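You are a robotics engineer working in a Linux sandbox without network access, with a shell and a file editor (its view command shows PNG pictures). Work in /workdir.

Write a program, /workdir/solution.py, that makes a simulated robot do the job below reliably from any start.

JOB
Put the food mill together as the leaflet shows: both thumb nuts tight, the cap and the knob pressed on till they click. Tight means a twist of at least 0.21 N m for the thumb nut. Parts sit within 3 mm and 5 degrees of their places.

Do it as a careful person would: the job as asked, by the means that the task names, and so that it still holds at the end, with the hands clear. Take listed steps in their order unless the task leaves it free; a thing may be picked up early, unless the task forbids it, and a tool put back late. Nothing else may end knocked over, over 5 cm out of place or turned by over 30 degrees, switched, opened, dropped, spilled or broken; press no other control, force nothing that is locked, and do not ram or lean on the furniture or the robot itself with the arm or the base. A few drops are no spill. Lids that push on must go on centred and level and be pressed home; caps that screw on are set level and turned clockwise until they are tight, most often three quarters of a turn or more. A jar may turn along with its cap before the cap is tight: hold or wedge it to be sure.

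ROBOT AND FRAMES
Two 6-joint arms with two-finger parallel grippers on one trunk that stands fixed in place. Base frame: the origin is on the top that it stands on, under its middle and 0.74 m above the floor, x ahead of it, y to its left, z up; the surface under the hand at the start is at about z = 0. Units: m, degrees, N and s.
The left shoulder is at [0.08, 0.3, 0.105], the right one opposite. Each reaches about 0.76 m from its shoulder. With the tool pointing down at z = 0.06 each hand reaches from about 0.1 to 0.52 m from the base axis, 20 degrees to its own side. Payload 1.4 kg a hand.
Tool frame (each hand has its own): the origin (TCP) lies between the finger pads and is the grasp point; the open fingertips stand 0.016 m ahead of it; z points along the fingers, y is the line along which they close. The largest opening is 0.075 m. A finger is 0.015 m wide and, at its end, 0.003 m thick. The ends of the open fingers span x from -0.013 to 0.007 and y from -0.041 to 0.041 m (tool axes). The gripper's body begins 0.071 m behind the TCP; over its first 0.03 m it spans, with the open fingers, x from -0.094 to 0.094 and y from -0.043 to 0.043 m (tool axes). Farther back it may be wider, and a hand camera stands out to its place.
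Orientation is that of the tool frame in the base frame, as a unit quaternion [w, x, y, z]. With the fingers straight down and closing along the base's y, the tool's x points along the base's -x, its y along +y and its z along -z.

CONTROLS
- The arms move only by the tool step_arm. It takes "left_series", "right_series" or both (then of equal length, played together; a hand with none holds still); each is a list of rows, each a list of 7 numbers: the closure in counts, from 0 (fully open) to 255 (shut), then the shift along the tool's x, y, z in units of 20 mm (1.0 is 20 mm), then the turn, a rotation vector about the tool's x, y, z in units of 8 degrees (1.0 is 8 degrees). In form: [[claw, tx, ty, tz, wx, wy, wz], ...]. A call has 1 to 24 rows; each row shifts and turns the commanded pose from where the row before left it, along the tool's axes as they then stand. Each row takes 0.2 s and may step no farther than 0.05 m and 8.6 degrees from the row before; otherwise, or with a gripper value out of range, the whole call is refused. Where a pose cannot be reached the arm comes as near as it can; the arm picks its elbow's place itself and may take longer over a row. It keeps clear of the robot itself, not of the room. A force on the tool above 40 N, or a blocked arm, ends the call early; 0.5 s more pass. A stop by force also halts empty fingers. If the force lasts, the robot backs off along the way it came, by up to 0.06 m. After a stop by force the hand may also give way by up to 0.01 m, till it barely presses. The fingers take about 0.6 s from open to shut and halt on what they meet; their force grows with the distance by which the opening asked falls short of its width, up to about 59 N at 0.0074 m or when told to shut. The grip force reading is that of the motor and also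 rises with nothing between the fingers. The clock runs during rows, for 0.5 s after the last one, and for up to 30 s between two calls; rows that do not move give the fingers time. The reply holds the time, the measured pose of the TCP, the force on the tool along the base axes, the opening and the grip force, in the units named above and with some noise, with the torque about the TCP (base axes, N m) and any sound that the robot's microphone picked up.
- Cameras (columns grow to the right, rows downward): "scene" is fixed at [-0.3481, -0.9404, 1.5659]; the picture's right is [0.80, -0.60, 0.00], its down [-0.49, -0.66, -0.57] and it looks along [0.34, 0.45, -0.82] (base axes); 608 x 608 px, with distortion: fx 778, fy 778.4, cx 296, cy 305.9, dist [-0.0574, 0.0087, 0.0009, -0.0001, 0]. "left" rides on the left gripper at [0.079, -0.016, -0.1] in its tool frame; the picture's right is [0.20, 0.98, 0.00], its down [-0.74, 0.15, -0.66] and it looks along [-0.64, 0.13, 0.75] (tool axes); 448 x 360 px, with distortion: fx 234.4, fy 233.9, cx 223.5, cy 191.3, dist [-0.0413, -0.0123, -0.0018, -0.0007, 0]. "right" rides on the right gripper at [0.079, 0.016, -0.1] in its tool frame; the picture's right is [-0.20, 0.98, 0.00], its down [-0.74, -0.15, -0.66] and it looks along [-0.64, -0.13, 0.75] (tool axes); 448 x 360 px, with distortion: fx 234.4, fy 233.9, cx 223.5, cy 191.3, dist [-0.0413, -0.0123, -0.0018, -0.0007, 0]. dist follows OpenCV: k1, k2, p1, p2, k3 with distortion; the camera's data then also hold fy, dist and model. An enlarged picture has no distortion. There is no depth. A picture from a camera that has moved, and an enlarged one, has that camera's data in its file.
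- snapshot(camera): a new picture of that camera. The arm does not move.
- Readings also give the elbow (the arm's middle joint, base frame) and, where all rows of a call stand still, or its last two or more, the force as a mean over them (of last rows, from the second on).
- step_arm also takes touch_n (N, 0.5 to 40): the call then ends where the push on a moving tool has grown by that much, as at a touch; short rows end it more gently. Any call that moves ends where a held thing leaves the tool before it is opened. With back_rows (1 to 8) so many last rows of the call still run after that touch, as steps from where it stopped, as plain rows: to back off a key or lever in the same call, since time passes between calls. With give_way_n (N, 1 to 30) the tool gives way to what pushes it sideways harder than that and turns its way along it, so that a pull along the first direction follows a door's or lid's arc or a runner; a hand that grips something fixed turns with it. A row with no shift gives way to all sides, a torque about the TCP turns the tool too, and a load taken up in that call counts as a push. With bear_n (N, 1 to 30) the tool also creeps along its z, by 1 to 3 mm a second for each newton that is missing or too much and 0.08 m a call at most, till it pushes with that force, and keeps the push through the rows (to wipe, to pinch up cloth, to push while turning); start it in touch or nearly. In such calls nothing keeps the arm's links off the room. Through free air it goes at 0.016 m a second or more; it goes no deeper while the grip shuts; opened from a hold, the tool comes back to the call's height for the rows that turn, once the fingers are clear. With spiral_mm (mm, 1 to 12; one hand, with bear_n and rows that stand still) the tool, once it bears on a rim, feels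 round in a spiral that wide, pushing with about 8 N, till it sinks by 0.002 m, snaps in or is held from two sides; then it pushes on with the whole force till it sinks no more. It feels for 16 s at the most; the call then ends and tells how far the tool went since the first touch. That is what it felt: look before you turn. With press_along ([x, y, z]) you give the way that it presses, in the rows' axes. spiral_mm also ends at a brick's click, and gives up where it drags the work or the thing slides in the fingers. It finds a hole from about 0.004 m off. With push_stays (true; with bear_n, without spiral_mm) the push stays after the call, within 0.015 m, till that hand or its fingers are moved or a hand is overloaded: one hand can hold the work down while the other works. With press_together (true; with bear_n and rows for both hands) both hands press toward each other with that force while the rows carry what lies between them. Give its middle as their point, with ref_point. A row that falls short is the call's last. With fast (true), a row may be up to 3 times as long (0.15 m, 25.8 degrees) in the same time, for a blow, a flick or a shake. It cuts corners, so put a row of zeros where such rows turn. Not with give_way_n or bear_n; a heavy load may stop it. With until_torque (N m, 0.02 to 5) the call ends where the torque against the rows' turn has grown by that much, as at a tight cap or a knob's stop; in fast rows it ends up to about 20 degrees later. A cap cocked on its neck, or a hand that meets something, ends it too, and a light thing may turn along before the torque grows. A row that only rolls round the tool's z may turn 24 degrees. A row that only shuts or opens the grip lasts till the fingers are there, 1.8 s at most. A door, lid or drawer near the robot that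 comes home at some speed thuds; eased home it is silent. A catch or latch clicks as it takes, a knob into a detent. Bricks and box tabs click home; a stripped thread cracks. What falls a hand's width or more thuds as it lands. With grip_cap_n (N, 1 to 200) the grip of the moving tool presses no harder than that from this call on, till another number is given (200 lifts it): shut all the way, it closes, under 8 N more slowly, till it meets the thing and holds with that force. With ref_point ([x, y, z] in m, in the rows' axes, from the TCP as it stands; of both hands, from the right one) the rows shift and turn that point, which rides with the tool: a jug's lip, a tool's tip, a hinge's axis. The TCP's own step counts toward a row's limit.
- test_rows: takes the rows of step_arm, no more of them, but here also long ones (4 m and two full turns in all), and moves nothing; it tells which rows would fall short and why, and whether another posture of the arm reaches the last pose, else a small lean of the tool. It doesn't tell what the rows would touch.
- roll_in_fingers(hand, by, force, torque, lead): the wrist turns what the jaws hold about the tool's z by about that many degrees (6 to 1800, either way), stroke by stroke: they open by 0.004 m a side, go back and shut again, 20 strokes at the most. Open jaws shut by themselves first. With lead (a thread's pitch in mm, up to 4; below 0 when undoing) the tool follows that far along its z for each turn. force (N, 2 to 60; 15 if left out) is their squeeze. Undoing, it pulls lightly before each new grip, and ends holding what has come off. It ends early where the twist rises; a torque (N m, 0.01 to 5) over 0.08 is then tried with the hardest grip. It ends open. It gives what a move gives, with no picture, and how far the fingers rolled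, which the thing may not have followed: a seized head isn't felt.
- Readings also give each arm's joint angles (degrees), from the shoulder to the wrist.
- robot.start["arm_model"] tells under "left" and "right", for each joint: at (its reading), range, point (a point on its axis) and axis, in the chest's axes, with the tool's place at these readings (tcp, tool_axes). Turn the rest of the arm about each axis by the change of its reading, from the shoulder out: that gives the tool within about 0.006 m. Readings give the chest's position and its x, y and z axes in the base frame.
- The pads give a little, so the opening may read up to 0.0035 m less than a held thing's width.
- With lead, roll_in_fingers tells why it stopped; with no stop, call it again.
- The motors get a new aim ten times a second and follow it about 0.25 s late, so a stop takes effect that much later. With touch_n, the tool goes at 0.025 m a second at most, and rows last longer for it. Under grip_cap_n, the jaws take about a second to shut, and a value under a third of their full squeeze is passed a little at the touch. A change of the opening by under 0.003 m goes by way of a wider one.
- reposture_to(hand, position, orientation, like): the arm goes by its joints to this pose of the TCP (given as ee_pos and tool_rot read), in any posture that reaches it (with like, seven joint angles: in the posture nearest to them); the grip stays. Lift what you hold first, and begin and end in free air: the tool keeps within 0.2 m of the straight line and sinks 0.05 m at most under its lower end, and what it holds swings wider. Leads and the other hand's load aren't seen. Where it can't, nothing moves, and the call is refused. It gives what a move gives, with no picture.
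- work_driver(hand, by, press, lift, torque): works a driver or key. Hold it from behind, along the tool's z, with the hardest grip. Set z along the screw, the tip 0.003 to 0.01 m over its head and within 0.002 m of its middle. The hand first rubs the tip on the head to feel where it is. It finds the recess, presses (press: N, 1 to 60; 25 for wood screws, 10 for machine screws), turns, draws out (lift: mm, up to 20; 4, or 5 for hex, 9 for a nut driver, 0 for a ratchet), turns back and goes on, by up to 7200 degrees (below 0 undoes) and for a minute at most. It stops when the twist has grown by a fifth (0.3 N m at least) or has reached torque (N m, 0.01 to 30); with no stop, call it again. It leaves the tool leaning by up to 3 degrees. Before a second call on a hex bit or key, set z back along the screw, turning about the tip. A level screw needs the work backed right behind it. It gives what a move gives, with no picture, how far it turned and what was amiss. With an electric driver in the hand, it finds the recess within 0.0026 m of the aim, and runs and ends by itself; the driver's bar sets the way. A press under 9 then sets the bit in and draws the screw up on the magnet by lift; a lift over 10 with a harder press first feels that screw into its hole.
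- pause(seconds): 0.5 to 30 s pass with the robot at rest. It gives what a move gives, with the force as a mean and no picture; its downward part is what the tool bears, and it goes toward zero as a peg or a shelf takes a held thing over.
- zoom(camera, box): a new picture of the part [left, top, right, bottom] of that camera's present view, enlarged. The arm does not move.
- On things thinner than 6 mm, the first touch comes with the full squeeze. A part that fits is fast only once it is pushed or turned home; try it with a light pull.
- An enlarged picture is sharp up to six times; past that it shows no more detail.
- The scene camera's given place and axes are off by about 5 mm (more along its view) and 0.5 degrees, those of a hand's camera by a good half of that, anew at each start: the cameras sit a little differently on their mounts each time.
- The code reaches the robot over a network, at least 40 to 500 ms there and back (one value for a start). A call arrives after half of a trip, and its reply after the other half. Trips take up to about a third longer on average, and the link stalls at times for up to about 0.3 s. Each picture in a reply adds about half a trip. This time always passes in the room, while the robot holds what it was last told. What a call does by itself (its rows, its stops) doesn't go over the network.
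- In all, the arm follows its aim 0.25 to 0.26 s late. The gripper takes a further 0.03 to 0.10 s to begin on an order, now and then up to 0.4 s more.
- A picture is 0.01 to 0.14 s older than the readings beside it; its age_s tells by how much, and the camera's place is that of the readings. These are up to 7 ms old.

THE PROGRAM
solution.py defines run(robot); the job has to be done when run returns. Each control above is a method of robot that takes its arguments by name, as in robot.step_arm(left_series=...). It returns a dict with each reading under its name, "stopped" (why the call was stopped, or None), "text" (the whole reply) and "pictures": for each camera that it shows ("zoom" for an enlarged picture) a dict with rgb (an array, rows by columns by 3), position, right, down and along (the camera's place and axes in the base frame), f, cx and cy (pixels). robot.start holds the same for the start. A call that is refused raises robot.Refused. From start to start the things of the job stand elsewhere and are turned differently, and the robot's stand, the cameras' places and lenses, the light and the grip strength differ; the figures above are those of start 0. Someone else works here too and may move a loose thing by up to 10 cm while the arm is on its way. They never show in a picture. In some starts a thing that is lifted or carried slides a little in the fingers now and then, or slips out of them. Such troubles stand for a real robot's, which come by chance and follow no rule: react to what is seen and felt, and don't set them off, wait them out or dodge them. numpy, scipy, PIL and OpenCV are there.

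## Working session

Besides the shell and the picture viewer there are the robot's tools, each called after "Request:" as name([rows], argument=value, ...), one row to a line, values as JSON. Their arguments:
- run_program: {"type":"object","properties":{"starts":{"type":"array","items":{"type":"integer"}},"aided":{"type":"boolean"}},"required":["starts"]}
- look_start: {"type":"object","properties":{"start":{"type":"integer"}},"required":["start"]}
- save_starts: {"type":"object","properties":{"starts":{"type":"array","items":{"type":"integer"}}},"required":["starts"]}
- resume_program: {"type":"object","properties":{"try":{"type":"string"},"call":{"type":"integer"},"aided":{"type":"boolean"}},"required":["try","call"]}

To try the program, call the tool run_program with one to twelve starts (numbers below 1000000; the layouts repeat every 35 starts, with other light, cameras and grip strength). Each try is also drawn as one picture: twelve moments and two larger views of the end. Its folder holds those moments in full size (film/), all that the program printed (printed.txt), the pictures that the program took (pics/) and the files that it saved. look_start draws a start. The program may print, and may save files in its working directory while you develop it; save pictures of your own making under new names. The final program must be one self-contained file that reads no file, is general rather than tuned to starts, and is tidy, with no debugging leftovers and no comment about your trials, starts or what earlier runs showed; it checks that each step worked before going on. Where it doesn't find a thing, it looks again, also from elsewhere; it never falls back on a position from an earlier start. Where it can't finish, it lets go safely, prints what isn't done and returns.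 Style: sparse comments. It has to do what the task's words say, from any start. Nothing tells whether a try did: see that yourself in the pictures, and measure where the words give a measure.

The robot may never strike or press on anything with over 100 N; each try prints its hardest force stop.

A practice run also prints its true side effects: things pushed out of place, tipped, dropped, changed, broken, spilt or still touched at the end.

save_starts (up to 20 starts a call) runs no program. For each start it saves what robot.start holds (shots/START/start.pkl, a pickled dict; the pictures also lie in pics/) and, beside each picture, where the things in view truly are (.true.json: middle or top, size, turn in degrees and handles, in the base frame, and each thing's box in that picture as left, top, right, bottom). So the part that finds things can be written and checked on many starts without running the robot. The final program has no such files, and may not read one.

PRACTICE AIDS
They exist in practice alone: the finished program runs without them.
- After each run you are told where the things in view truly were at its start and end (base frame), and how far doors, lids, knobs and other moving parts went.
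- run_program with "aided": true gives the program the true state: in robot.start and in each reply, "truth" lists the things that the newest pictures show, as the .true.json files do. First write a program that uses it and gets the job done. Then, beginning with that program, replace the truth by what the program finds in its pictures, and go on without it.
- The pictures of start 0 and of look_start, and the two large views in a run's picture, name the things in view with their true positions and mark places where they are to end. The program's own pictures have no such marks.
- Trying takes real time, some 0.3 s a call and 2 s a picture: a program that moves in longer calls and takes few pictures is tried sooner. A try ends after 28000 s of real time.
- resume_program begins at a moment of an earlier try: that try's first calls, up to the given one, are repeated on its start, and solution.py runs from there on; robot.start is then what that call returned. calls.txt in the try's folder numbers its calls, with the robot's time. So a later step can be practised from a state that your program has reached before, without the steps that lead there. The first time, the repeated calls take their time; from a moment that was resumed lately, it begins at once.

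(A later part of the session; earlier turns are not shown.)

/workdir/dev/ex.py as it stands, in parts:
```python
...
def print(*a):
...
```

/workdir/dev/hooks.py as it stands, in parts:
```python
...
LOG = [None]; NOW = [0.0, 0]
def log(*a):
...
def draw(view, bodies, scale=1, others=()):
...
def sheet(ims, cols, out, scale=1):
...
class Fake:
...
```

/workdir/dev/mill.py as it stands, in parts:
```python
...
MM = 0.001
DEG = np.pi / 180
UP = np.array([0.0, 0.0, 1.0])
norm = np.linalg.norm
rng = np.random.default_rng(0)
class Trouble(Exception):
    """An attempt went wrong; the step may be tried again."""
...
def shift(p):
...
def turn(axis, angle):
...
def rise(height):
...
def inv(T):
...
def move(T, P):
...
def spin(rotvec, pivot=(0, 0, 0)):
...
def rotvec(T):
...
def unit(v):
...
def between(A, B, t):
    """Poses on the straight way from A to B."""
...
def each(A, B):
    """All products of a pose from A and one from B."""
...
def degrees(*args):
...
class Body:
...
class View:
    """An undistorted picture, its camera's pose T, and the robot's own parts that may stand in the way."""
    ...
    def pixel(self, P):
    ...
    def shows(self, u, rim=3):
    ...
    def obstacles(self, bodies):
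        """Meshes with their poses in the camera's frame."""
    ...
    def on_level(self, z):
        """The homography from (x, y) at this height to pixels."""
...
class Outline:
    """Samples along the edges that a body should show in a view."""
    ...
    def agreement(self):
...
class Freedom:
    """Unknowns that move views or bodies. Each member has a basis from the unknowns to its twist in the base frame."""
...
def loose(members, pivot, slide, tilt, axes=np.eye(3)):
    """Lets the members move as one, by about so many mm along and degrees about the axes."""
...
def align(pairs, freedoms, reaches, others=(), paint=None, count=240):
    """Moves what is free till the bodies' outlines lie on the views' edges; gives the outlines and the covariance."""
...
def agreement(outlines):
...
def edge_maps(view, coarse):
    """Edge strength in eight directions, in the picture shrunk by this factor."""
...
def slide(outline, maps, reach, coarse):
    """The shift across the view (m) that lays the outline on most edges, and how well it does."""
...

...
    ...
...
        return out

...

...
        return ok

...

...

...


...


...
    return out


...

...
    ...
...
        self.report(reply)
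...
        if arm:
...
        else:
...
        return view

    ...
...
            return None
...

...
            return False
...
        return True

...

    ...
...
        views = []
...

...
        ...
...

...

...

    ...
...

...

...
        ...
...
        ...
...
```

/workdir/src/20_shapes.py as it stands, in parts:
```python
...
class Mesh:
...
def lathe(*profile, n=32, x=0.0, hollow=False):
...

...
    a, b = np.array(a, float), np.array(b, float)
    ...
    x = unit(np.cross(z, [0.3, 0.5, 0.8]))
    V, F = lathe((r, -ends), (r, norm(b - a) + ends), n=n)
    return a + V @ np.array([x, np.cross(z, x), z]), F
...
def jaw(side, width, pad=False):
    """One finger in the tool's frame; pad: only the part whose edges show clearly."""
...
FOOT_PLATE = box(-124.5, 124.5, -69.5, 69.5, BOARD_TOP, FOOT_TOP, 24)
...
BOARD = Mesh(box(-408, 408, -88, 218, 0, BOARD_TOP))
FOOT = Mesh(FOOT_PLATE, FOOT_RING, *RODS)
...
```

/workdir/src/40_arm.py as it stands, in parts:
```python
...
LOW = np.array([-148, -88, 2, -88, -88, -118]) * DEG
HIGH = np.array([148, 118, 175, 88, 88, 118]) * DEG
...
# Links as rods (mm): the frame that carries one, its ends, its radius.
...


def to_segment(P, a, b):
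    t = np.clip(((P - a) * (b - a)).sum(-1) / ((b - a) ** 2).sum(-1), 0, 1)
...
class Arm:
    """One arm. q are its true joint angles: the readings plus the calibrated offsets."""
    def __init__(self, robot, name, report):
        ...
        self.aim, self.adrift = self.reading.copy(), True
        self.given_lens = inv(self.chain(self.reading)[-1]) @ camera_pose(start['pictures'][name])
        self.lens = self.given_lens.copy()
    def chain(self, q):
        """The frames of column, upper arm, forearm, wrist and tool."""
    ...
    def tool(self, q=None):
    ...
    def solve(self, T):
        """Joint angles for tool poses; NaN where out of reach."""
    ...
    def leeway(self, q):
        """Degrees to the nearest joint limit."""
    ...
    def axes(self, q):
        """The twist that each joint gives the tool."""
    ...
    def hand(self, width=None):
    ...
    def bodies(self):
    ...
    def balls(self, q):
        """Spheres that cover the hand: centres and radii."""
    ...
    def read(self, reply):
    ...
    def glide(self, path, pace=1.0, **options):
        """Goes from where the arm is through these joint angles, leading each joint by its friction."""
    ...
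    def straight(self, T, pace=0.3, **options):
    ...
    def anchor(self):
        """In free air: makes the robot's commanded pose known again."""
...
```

View /tmp/m1.png

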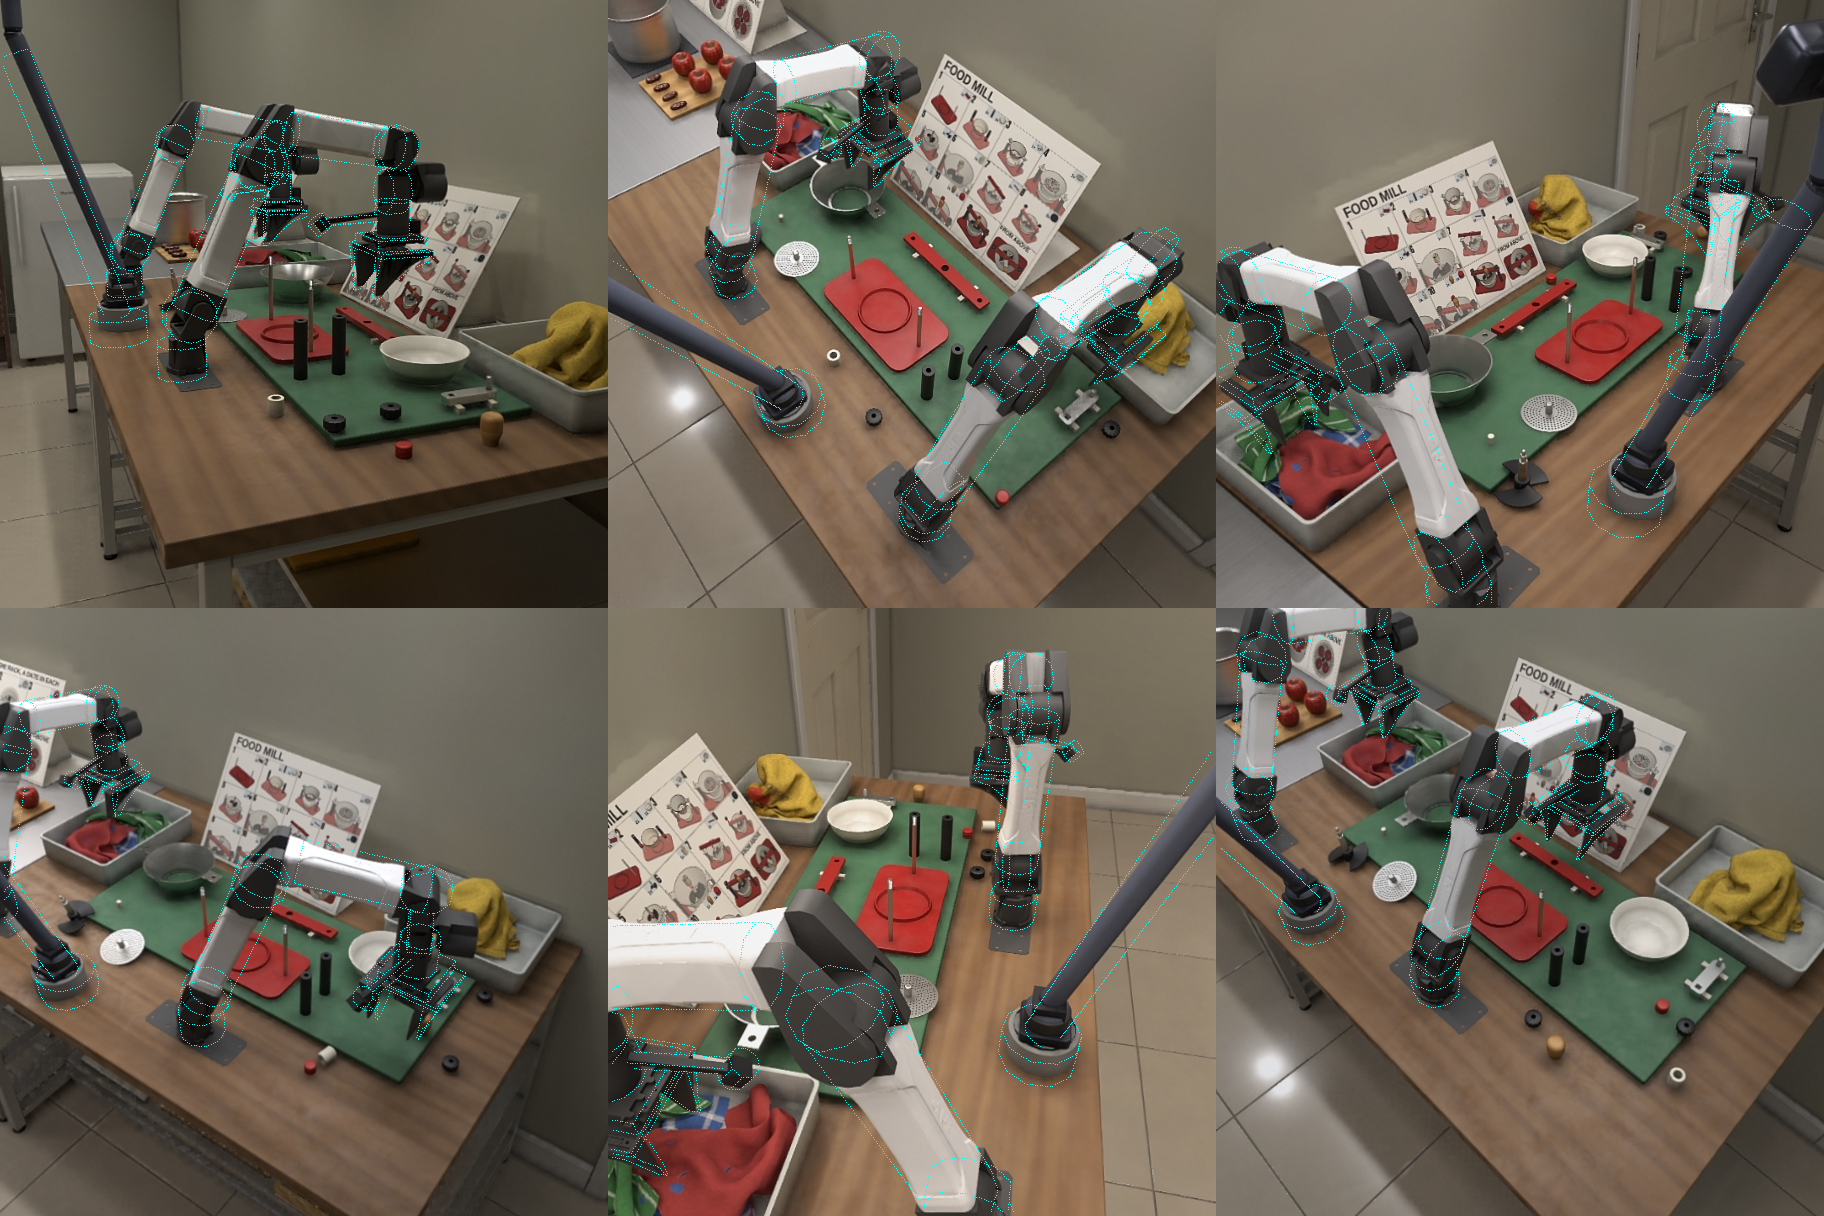

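```bash
cd /workdir; ls src dev; python3 - <<'EOF'
s=open('/workdir/src/40_arm.py').read()
a=s.index('LIMBS ='); b=s.index('def to_segment')
s=s[:a]+'''LIMBS = [(0, (0, 0, -105), (0, 0, -45), 40), (0, (15, -12, -5), (15, 12, -5), 42), (1, (0, 0, 0), (0, 0, 264), 34),
         (2, (0, 0, 0), (45, 0, 50), 48), (2, (45, 0, 55), (245, 0, 60), 34), (3, (48, 0, -74), (-8, 0, -74), 36),
         (3, (0, 0, 0), (0, 0, -40), 38)]
MAST = [((0, 0, -20), (0, 0, 15), 48), ((0, 0, 15), (-5, 0, 65), 38), ((0, 0, 50), (-135, 0, 520), 22)]
LINKS = [Mesh(*[rod(a, b, r, ends=r / 2) for frame, a, b, r in LIMBS if frame == k]) for k in range(4)]


'''+s[b:]
open('/workdir/src/40_arm.py','w').write(s)
s=open('/workdir/src/20_shapes.py').read()
s=s.replace("def rod(a, b, r, n=10):","def rod(a, b, r, n=10, ends=0.0):").replace("lathe((r, 0), (r, norm(b - a)), n=n)","lathe((r, -ends), (r, norm(b - a) + ends), n=n)")
open('/workdir/src/20_shapes.py','w').write(s)
EOF
cat > src/50_space.py <<'EOF'


# ---------------------------------------------------------------- free space

CELL, CORNER, GRID = 2 * MM, np.array([-0.4, -1.0]), (600, 1000)
FROM_CELL = np.array([[0, CELL, CORNER[0]], [CELL, 0, CORNER[1]], [0, 0, 1]])     # (column, row) to (x, y)
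GROWTHS = np.array([0, 2, 4, 6, 10, 14, 20]) * MM


def cells(P):
    i = np.clip(((P[..., 0] - CORNER[0]) / CELL + 0.5).astype(np.int32), 0, GRID[0] - 1)
    return i * GRID[1] + np.clip(((P[..., 1] - CORNER[1]) / CELL + 0.5).astype(np.int32), 0, GRID[1] - 1)


def places():
    return CORNER + CELL * np.moveaxis(np.indices(GRID), 0, -1)


def stamp(heights, bodies):
    heights = heights.astype(np.float32)
    for body in bodies:
        P = move(body.T, body.mesh.dots(1.5 * MM))
        np.maximum.at(heights.ravel(), cells(P), P[:, 2].astype(np.float32))
    return heights


class Space:
    """What an arm has to keep clear of: a height map of the room, and the robot itself."""

    def __init__(self, heights, arm, other):
        self.arm, self.heights = arm, heights
        self.rods = other.limbs(other.q) + [(np.multiply(a, MM), np.multiply(b, MM), r * MM) for a, b, r in MAST]
        self.rods += [(c, c + MM * UP, r) for c, r in zip(*other.balls(other.q))]
        layers, grown = [], np.round(heights * 1e4).astype(np.int16)
        for k in range(round(GROWTHS[-1] / CELL) + 1):
            if np.isclose(k * CELL, GROWTHS).any():
                layers.append(grown.ravel())
            grown = cv2.dilate(grown, cv2.getStructuringElement(cv2.MORPH_CROSS if k % 2 else cv2.MORPH_RECT, (3, 3)))
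        self.layers = np.concatenate(layers)

    def over(self, T, dots, margin):
        """Per pose: the least height of the dots over all that lies within the margin of them."""
        layer = np.searchsorted(GROWTHS, np.broadcast_to(margin, len(T)) + 1e-6) - 1
        out, dots = np.zeros(len(T)), np.c_[dots, np.ones(len(dots))].T.astype(np.float32)
        for k in range(0, len(T), 200):
            P = np.swapaxes(T[k:k + 200, :3].astype(np.float32) @ dots, 1, 2)
            below = self.layers[cells(P) + (layer[k:k + 200] * self.heights.size)[:, None]]
            out[k:k + 200] = (P[..., 2] - below * np.float32(1e-4)).min(1)
        return out

    def from_robot(self, q, load=()):
        """Per posture: how far hand, forearm and load stay from the rest of the robot."""
        limbs = self.arm.limbs(q)
        P, radii = self.arm.balls(q)
        if len(load):
            P, radii = np.hstack([P, move(self.arm.tool(q), load)]), np.r_[radii, np.full(len(load), 0.01)]
        gaps = [(to_segment(P, a[:, None], b[:, None]) - radii - r).min(1) for a, b, r in limbs[:3]]
        links = [(a + t * (b - a), r) for a, b, r in limbs[2:] for t in (0.25, 0.6, 1)]
        P, radii = np.hstack([P, np.stack([c for c, _ in links], 1)]), np.r_[radii, [r for _, r in links]]
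        gaps += [(to_segment(P, a, b) - radii - r).min(1) - 0.01 for a, b, r in self.rods]
        return np.min(gaps, axis=0)

    def clear(self, q, margin, width=None, load=None, under=None):
        """Which postures keep the margin (sideways; under: downward). load: a body posed in the tool's frame."""
        arm = self.arm
        margin = np.broadcast_to(margin, len(q))
        under = margin if under is None else np.broadcast_to(under, len(q))
        ok = arm.leeway(q) > 0.3
        tests = [(4, arm.hand(width).dots(9 * MM)), (3, LINKS[3].dots(20 * MM))]
        if load is not None:
            tests.append((4, move(load.T, load.mesh.dots(7 * MM))))
        for frame, dots in tests:
            k = np.flatnonzero(ok)
            ok[k] = self.over(arm.chain(q[k])[frame], dots, margin[k]) > under[k]
        k = np.flatnonzero(ok)
        ok[k] = self.from_robot(q[k], () if load is None else move(load.T, load.mesh.dots(40 * MM))) > 0
        return ok

    def sees(self, eyes, point, spare):
        """Which eyes have a free line to within this distance of the point."""
        ways = eyes - point
        reach = np.linspace(spare, norm(ways, axis=1), 60).T
        P = point + unit(ways)[:, None] * reach[..., None]
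        return (P[..., 2] > self.layers[cells(P) + 2 * self.heights.size] * 1e-4).all(1)

    def route(self, goal, load=None):
        """Joint angles to pass through on a free way to the goal, or None."""
        arm, start = self.arm, self.arm.q
        ends = arm.balls(np.array([start, goal]))[0]

        def free(a, b):
            q = np.linspace(a, b, int(abs(b - a).max() / (1.5 * DEG)) + 3)[1:-1]
            away = norm(arm.balls(q)[0][:, None] - ends, axis=-1).max(-1).min(-1)
            q, away = q[away > 0.012], away[away > 0.012]
            margin = np.minimum(0.22 * away, 0.02)
            return all(self.clear(q[k], margin[k], load=load, under=0.7 * margin[k] - 2 * MM).all()
                       for k in (slice(2, None, 5), slice(None)))

        def length(*stops):
            return norm(np.diff([start, *stops, goal], axis=0) * [1, 1, 1, 0.6, 0.6, 0.4], axis=1).sum()

        if free(start, goal):
            return [goal]
        outs, ins = [], []
        for scatter in (0.25, 0.5, 1, 1, 1.6, 1.6):
            vias = start + rng.choice([0, 0, 0.25, 0.5, 0.75, 1, 1], (70, 1)) * (goal - start)
            vias += scatter * DEG * rng.normal([0, -14, -14, 0, 0, 0], [10, 16, 14, 16, 10, 20], vias.shape)
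            vias = np.clip(vias, LOW + arm.offset + 2 * DEG, HIGH + arm.offset - 2 * DEG)
            for via in sorted(vias[self.clear(vias, 0.01, load=load)], key=length)[:24]:
                out, into = free(start, via), free(via, goal)
                if out and into:
                    return [via, goal]
                outs, ins = outs + [via] * out, ins + [via] * into
            for a, b in sorted(((a, b) for a in outs for b in ins), key=lambda pair: length(*pair))[:30]:
                if free(a, b):
                    return [a, b, goal]
        return None


def postures(arm, count=90000):
    """Random postures to look from, with the camera's pose for each."""
    q = rng.uniform([-125, -60, 50, -25, -35, -108], [125, 50, 150, 60, 35, 108], (count, 6)) * DEG
    q[:, 3] = np.pi - q[:, 1] - q[:, 2] - q[:, 3]
    q = q[arm.leeway(q) > 5]
    tools = arm.tool(q)
    keep = (tools[:, 2, 3] > 0.05) & (tools[:, 2, 3] < 0.36)
    return q[keep], (tools[keep] @ arm.lens).astype(np.float32)
EOF
cat > src/60_sight.py <<'EOF'


# ---------------------------------------------------------------- looking

def tints(rgb):
    """Masks of the board's green and the foot's red."""
    r, g, b = np.moveaxis(cv2.blur(rgb, (3, 3)).astype(np.float32) + 2, -1, 0)
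    return (g > 1.12 * r) & (g > 1.06 * b), (r > 1.45 * g) & (r * b > 1.45 * g * g) & (r > 45)


def overhead(view, image, z, shrink=1):
    """The image laid out on the grid's cells at this height; 0 outside the view."""
    H = view.on_level(z) @ FROM_CELL @ np.diag([shrink, shrink, 1])
    size = GRID[1] // shrink, GRID[0] // shrink
    out = cv2.warpPerspective(image, H, size, flags=cv2.INTER_NEAREST | cv2.WARP_INVERSE_MAP)
    out[np.add.outer(H[2, 1] * np.arange(size[1]), H[2, 0] * np.arange(size[0])) + H[2, 2] < 0.02] = 0
    return out


class Sight:
    """The cameras, their calibration, and the moves that looking takes."""

    def __init__(self, robot):
        self.robot, self.arms = robot, []
        self.arms += [Arm(robot, name, self.report) for name in ('left', 'right')]
        self.mast = Body(Mesh(*[rod(*piece) for piece in MAST]), np.eye(4))
        self.scene_fix, self.foot, self.board = np.eye(4), None, None
        self.parts, self.loads, self.pools = [], {}, {}
        near = np.min([norm(places() - arm.base[:2], axis=-1) for arm in self.arms], axis=0) < 0.43
        self.clutter = np.where(near, 0.16, 0.3).astype(np.float32)

    def report(self, reply):
        for arm in self.arms:
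            if arm.name + '_ee_pos' in reply:
                arm.read(reply)

    def other(self, arm):
        return self.arms[arm is self.arms[0]]

    def standing(self, but=()):
        return [b for b in [self.board, self.foot] + self.parts if b is not None and b not in but]

    def space(self, arm, but=()):
        return Space(stamp(self.clutter, self.standing(but)), arm, self.other(arm))

    def snap(self, arm, box=None):
        """A picture from this arm's camera (None: the scene camera), enlarged if a box is given."""
        name = arm.name if arm else 'scene'
        reply = self.robot.snapshot(camera=name) if box is None else self.robot.zoom(camera=name, box=box)
        self.report(reply)
        view = View(reply['pictures'][name if box is None else 'zoom'])
        view.screens = [self.mast] + [b for a in self.arms for b in a.bodies()[:3 if a is arm else None]]
        if arm:
            view.arm, view.q, view.width = arm, arm.solve(view.T @ inv(arm.given_lens)), arm.width
            self.repose(view)
        else:
            view.T = self.scene_fix @ view.T
        keep_view(view)  # DEV
        return view

    def repose(self, view):
        arm = view.arm
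        view.T = arm.tool(view.q + arm.offset) @ arm.lens
        view.riders = [(arm.hand(view.width), inv(arm.lens))]

    def zoom(self, arm, point, radius):
        """An enlarged picture around the point; None if that is out of view."""
        whole = View(self.robot.start['pictures'][arm.name if arm else 'scene'])
        P = move(inv(arm.tool() @ arm.lens if arm else self.scene_fix @ whole.T), point)
        if P[2] < 0.03 or not whole.shows(whole.pixel(P), 8):
            return None
        half = np.clip(whole.f * radius * norm(P) / P[2] ** 2 / whole.size[1], 1 / 12, 0.5) * whole.size
        u = np.clip(whole.pixel(P), half, whole.size - half)
        return self.snap(arm, np.round(np.r_[u - half, u + half]).astype(int).tolist())

    def go(self, arm, goal, space=None):
        load = self.loads.get(arm)
        arm.anchor()
        way = (space or self.space(arm)).route(goal, load)
        if way is None:
            return False
        for q in way:
            stopped = arm.glide([q], 0.75 if load else 1.0)['stopped']
            if stopped or abs(arm.q - q).max() > 4 * DEG:
                log('move stopped', stopped, (arm.q - q) / DEG)  # DEV
                raise Trouble(f'the {arm.name} arm was stopped on its way')
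        return True

    def outlooks(self, arm, space, point, near, far, spare=0.03):
        """Free postures whose camera has the point in the open part of its picture."""
        if arm not in self.pools:
            self.pools[arm] = postures(arm)
        q, cameras = self.pools[arm]
        P = ((point - cameras[:, :3, 3])[:, None] @ cameras[:, :3, :3])[:, 0]
        x, y = P[:, 0] / P[:, 2], P[:, 1] / P[:, 2]
        good = (P[:, 2] > 0) & (abs(x) < 0.45) & (abs(y + 0.42) < 0.18) & (abs(norm(P, axis=1) - (near + far) / 2) < (far - near) / 2)
        k = rng.permutation(np.flatnonzero(good))[:500]
        k = k[space.clear(q[k], 0.02, load=self.loads.get(arm))]
        k = k[space.sees(cameras[k, :3, 3], point, spare)] if spare else k
        return q[k], cameras[k]

    def rise_from_start(self):
        for arm in self.arms:
            T = arm.tool()
            outward = unit((T[:3, 3] - arm.base) * [1, 1, 0])
            arm.straight(rise(0.02) @ T, 0.5)
            arm.straight(shift(0.11 * UP - 0.03 * outward) @ spin(22 * DEG * np.cross(outward, UP), T[:3, 3]) @ T, 0.7)

    def sweep(self, arm, bearings):
        """Pictures from high up, all round the arm's own base."""
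        views = []
        for k, bearing in enumerate(bearings):
            way = 1 - 2 * (k % 2)
            q = np.array([-arm.side * bearing, -32 + 6 * way, 108 - 4 * way, 80, 8 * way, -14 * way]) * DEG
            if self.go(arm, q):
                views.append(self.snap(arm))
        return views

    def find_foot(self, views):
        """The pose at which the foot covers most red and its board most green."""
        red, green, seen = np.zeros((3, GRID[0] // 4, GRID[1] // 4), np.float32)
        for view in views:
            shown = 1 - view.mask(view.obstacles(()))
            near = norm(places()[::4, ::4] - view.T[:2, 3], axis=-1) < (0.6 if view.arm else 9)
            for total, mask in zip((green, red, seen), (*tints(view.rgb), 1)):
                total += near * overhead(view, shown * mask, 0.022, 4)
        red, green, best = red / (seen + 0.5), green / (seen + 0.5), (0.0, None)
        around = (np.moveaxis(np.indices((121, 121)), 0, -1) - 60) * 4 * CELL
        for yaw in degrees(0, 360, 5):
            x, y = np.moveaxis(around @ turn(2, yaw)[:2, :2], -1, 0) / MM
            foot, board = (abs(x) < 124) & (abs(y) < 69), (abs(x) < 408) & (abs(y - 65) < 153)
            rim = (abs(x) < 170) & (abs(y) < 115) & ~foot
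            score = (cv2.filter2D(red, -1, (foot / foot.sum() - rim / rim.sum()).astype(np.float32), borderType=0)
                     + cv2.filter2D(green, -1, ((board & ~foot) / board.sum()).astype(np.float32), borderType=0))
            at = np.unravel_index(score.argmax(), score.shape)
            if score[at] > best[0]:
                best = score[at], shift([*(CORNER + 4 * CELL * np.array(at)), 0]) @ turn(2, yaw)
        log('foot', float(best[0]), best[1][:2, 3], rotvec(best[1]) / DEG)  # DEV
        if best[0] > 0.6:
            self.foot, self.board = Body(FOOT, best[1], 'foot'), Body(BOARD, best[1].copy(), 'board')
        return self.foot is not None

    def calibrate_lens(self, arm, views):
        """Finds where the camera truly sits from the fingers in its pictures."""
        width = views[0].width / MM
        fingers = Body(Mesh(jaw(1, width, True), jaw(-1, width, True)), np.eye(4))
        for view in views:
            view.T, view.riders, view.screens, view.kept = arm.given_lens.copy(), [], [], view.screens
        shifts = [slide(Outline(view, fingers), edge_maps(view, 1), 14, 1)[0] for view in views]
        for view in views:
            view.T = shift(-np.median(shifts, axis=0)) @ view.T
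        mount = loose(views, views[0].T[:3, 3], [2.5, 2.5, 5], 0.15, views[0].T[:3, :3])
        outlines, _ = align([(view, fingers) for view in views], [mount], (8, 5, 3, 3))
        arm.lens = views[0].T
        log('lens', arm.name, (arm.lens - arm.given_lens)[:3, 3] / MM, float(agreement(outlines)))  # DEV
        for view in views:
            view.screens = view.kept
            self.repose(view)

    def calibrate(self, views, rounds):
        """Fits joint offsets, scene camera and foot to all these views. rounds: lists of reaches in pixels."""
        rig, plate = [self.foot, self.board], Body(Mesh(FOOT_PLATE), None)
        masks = {}

        def paint(view, body):
            if view not in masks:
                green, red = tints(view.rgb)
                masks[view] = [cv2.GaussianBlur(cv2.morphologyEx(np.uint8(m) * 200, cv2.MORPH_CLOSE, np.ones((5, 5))), (0, 0), 1.2)
                               for m in (red, red | green)]
            return masks[view][body is self.board]

        for reaches in rounds:
            coarse, plate.T = reaches[0] > 10, self.foot.T.copy()
            joints = [Freedom({v: arm.axes(v.q + arm.offset) for v in views if v.arm is arm}, np.full(6, 2.5 * DEG), arm.offset)
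                      for arm in self.arms]
            scene = [v for v in views if not v.arm]
            before = scene[0].T
            freedoms = joints + [loose(rig + [plate], self.foot.T[:3, 3], [30, 30, 0.5], [0.03, 0.03, 5]),
                                 loose(scene, before[:3, 3], 8, 0.7)]
            freedoms += [loose([v], v.T[:3, 3], 0.5, 0.12) for v in views if v.arm and not coarse]
            pairs = [(v, b) for v in views for b in (plate if coarse else self.foot, self.board)]
            outlines, _ = align(pairs, freedoms, reaches, () if coarse else self.standing(), paint if coarse else None)
            self.scene_fix = scene[0].T @ inv(before) @ self.scene_fix
            for arm, freedom in zip(self.arms, joints):
                arm.offset = freedom.x
            for view in views:
                if view.arm:
                    self.repose(view)
            log('cal', reaches, *[a.offset / DEG for a in self.arms], self.foot.T[:3, 3], rotvec(self.foot.T)[2] / DEG, float(agreement(outlines)))  # DEV
        self.pools = {}
        return agreement([o for o in outlines if o.body is self.foot])

    def circle_foot(self, arm, count):
        """Pictures of the foot from postures that differ as much as they can."""
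        space, views = self.space(arm), []
        point = move(self.foot.T, [0, 0, 0.04])
        reach = norm((point - arm.base)[:2])
        q, _ = self.outlooks(arm, space, point, 0.24, max(0.42, reach - 0.05), 0)
        been = [arm.q]
        for _ in range(count if len(q) else 0):
            gaps = np.min([norm((q - b) * [1, 2, 2, 2, 2, 0.6], axis=1) for b in been], axis=0)
            been.append(q[gaps.argmax()])
            if self.go(arm, been[-1], space):
                views.append(self.snap(arm))
        return views

    def park(self, arm):
        """Draws the arm back, turned away from the other one."""
        return self.go(arm, np.array([arm.side * 25, -38, 112, 80, 0, 0]) * DEG)

    def get_bearings(self):
        self.rise_from_start()
        views = []
        for arm in self.arms:
            self.park(self.other(arm))
            own = self.sweep(arm, (-80, -50, -20, 10, 40, 68))
            self.calibrate_lens(arm, own)
            views += own
            self.park(arm)
        views.append(self.snap(None))
        if not self.find_foot(views):
            raise Trouble('the foot of the mill is not to be seen')
        self.calibrate(views, [(40, 28), (20, 14), (7, 4)])
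        for arm in self.arms:
            views += self.circle_foot(arm, 5)
            self.park(arm)
        if self.calibrate(views, [(24, 14), (7, 5), (4, 3)]) < 0.4:
            raise Trouble('the arms could not be calibrated')
        return views
EOF
cat >> dev/hooks.py <<'EOF'
VIEWS = []
def keep_view(v): v.n = NOW[1]
class Tape:
    """Records every reply, so that a try can be replayed offline."""
    def __init__(s, robot):
        s.r, s.start, s.Refused = robot, robot.start, robot.Refused
        s.f = open('tape.pkl', 'wb'); pickle.dump(dict(robot.start), s.f); LOG[0] = open('log.txt', 'w')
    def __getattr__(s, name):
        def call(**a):
            NOW[1] += 1
            try: r = getattr(s.r, name)(**a)
            except s.r.Refused as e:
                pickle.dump((name, a, str(e)), s.f); log('REFUSED', name, str(e)); raise
            d = dict(r); d['pictures'] = {k: {x: y for x, y in p.items() if x != 'rgb'} for k, p in r.get('pictures', {}).items()}
            pickle.dump((name, a, d), s.f); s.f.flush(); NOW[0] = r.get('time_s', NOW[0])
            if r.get('stopped'): log('stopped:', r['stopped'])
            return r
        return call
class Replay:
    class Refused(Exception): pass
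    def __init__(s, run, strict=True):
        s.dir = f'/workdir/runs/{run}'; f = open(s.dir + '/tape.pkl', 'rb'); s.start = pickle.load(f); s.calls = []; s.strict = strict; NOW[1] = 0
        while True:
            try: s.calls.append(pickle.load(f))
            except Exception: break
    def reply(s, k):
        name, a, d = s.calls[k - 1]
        if isinstance(d, str): raise s.Refused(d)
        d = dict(d); d['pictures'] = {c: dict(p, rgb=np.array(Image.open(glob.glob(f'{s.dir}/pics/{k:03d}_{c}.png')[0]).convert('RGB'))) for c, p in d['pictures'].items()}
        return d
    def __getattr__(s, name):
        def call(**a):
            NOW[1] += 1
            if NOW[1] > len(s.calls) or s.calls[NOW[1] - 1][0] != name: raise EOFError(f'tape ends or diverges at {NOW[1]}')
            r = s.reply(NOW[1]); NOW[0] = r.get('time_s', NOW[0]); return r
        return call
def load_views(run):
    """All pictures of a taped try as views of a fresh Sight."""
    R = Replay(run); S = Sight(R); V = []
    for k, (name, a, d) in enumerate(R.calls):
        if isinstance(d, str): continue
        if name in ('snapshot', 'zoom'):
            NOW[1] = k; V.append(S.snap({x.name: x for x in S.arms}.get(a['camera']), a.get('box')))
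        else: S.report(d)
    return S, V, R
EOF
cat > dev/run_cal.py <<'EOF'
def run(robot):
    robot = Tape(robot); S = Sight(robot)
    views = S.get_bearings()
    sheet([draw(v, [S.foot, S.board]) for v in views], 6, 'cal.jpg', 0.7)
    # self-collision data
    for arm in S.arms[1:]:
        q = rng.uniform([-60, -50, 90, -45, -45, -110], [60, 40, 172, 45, 45, 110], (6000, 6)) * DEG; q[:, 3] = np.pi - q[:, 1] - q[:, 2] - q[:, 3]
        T = arm.chain(q)[-1]; sp = S.space(arm); ok = (arm.leeway(q + arm.offset) > 2) & (T[:, 2, 3] > 0.02) & (T[:, 2, 3] < 0.25)
        q = q[ok]; gap = sp.from_robot(q); k = np.flatnonzero(abs(gap - 0.005) < 0.04)[:25]; arm.anchor()
        for a, g in zip(q[k], gap[k]):
            P = arm.chain(np.linspace(arm.aim, a, 21))[-1]; st = inv(P[:-1]) @ P[1:]
            r = robot.test_rows(**{arm.name + '_series': [[0, *x] for x in np.c_[st[:, :3, 3] / 0.02, rotvec(st) / (8 * DEG)].tolist()]})
            log('T', np.round(a / DEG), round(g * 1000), r['text'][:260].replace('\n', ' | '))
EOF
python3 build.py dev/run_cal.py; cat > /tmp/t.py <<'EOF'
import sys; sys.path.insert(0,'/workdir/dev')
from mill import *
st=pickle.load(open(f'/workdir/shots/8/start.pkl','rb')); S=Sight(Fake(st))
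for arm in S.arms:
    T=arm.tool(); outward = unit((T[:3, 3] - arm.base) * [1, 1, 0]); G=shift(0.11 * UP - 0.03 * outward) @ spin(22 * DEG * np.cross(outward, UP), T[:3, 3]) @ T
    q=arm.solve(between(rise(.02)@T,G,np.linspace(0,1,5))); print(arm.leeway(q)); arm.reading=q[-1]
for arm in S.arms:
    t=time.time(); sp=S.space(arm); print(time.time()-t)
    for q in ([arm.side * 25, -38, 112, 80, 0, 0],[0,-26,104,80,8,-14],[-68*arm.side,-38,112,80,-8,14]):
        q=np.array(q)*DEG; t=time.time(); print(arm.tool(q)[:3,3],(arm.tool(q)@arm.lens)[:3,2:].T,sp.clear(q[None],0.02),sp.from_robot(q[None]),len(sp.route(q) or []),time.time()-t)
    t=time.time(); q,c=S.outlooks(arm,sp,np.array([.257,-.262,.04]),.24,.42 if arm.side<0 else .55,0); print(len(q),len(S.pools[arm][0]),time.time()-t,len(arm.hand().dots(9*MM)))
EOF
python3 /tmp/t.py
```

```text
dev:
__pycache__
ba.py
close.pkl
ex.py
fitfinger.py
fitshape.py
hooks.py
kin.py
lg.py
mill.py
par.pkl
plot.py
shapes.py
vis.py

src:
10_geo.py
20_shapes.py
30_vision.py
40_arm.py
1054 lines
[ 9.635 11.422 12.985 14.419 15.812]
[ 8.159 10.436 12.414 14.188 15.843]
0.02939128875732422
[0.189 0.36  0.203] [[ 0.767  0.505 -0.396]
 [ 0.092  0.296  0.259]] [ True] [0.041] 1 0.03084421157836914
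[0.241 0.266 0.216] [[ 0.843  0.177 -0.507]
 [ 0.135  0.245  0.286]] [ True] [0.078] 1 0.02280259132385254
[0.144 0.181 0.206] [[ 0.417 -0.822 -0.387]
 [ 0.09   0.284  0.261]] [ True] [0.042] 1 0.02922654151916504
222 30601 0.3236515522003174 1115
0.017529964447021484
[ 0.189 -0.36   0.203] [[ 0.766 -0.506 -0.396]
 [ 0.092 -0.296  0.259]] [ True] [0.041] 1 0.038788557052612305
[ 0.241 -0.334  0.216] [[ 0.89  -0.08  -0.449]
 [ 0.129 -0.323  0.278]] [ True] [0.06] 1 0.02971935272216797
[ 0.082 -0.156  0.206] [[ 0.494  0.746 -0.448]
 [ 0.021 -0.25   0.268]] [ True] [0.063] 1 0.03867340087890625
14 30810 0.2454090118408203 1108
```

```bash
cd /workdir && ls && wc -l src/*.py dev/*.py && cat build.py
```

```text
build.py
dev
mont.py
pics
runs
shots
solution.py
src
start0
t1.py
t2.py
tab.py
    90 src/10_geo.py
   137 src/20_shapes.py
   213 src/30_vision.py
   174 src/40_arm.py
   127 src/50_space.py
   229 src/60_sight.py
    42 dev/ba.py
    40 dev/ex.py
    26 dev/fitfinger.py
    30 dev/fitshape.py
    66 dev/hooks.py
    51 dev/kin.py
     7 dev/lg.py
  1040 dev/mill.py
    19 dev/plot.py
    13 dev/run_cal.py
    52 dev/shapes.py
   145 dev/vis.py
  2501 total
import sys,glob,re
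dev='final' not in sys.argv
extra=[a for a in sys.argv[1:] if a.endswith('.py')]
s=''.join(open(f).read() for f in sorted(glob.glob('/workdir/src/*.py')))
if dev:
    s="import os\nos.environ['OPENBLAS_NUM_THREADS']='1'\n"+s+'\n\n'+open('/workdir/dev/hooks.py').read()
    open('/workdir/dev/mill.py','w').write(s)
    s+=''.join('\n'+open(f).read() for f in extra)
else: s=''.join(l for l in s.splitlines(True) if not l.rstrip().endswith('# DEV'))
if 'lib' not in sys.argv: open('/workdir/solution.py','w').write(s)
compile(s,'solution.py','exec'); print(len(s.splitlines()),'lines')
```

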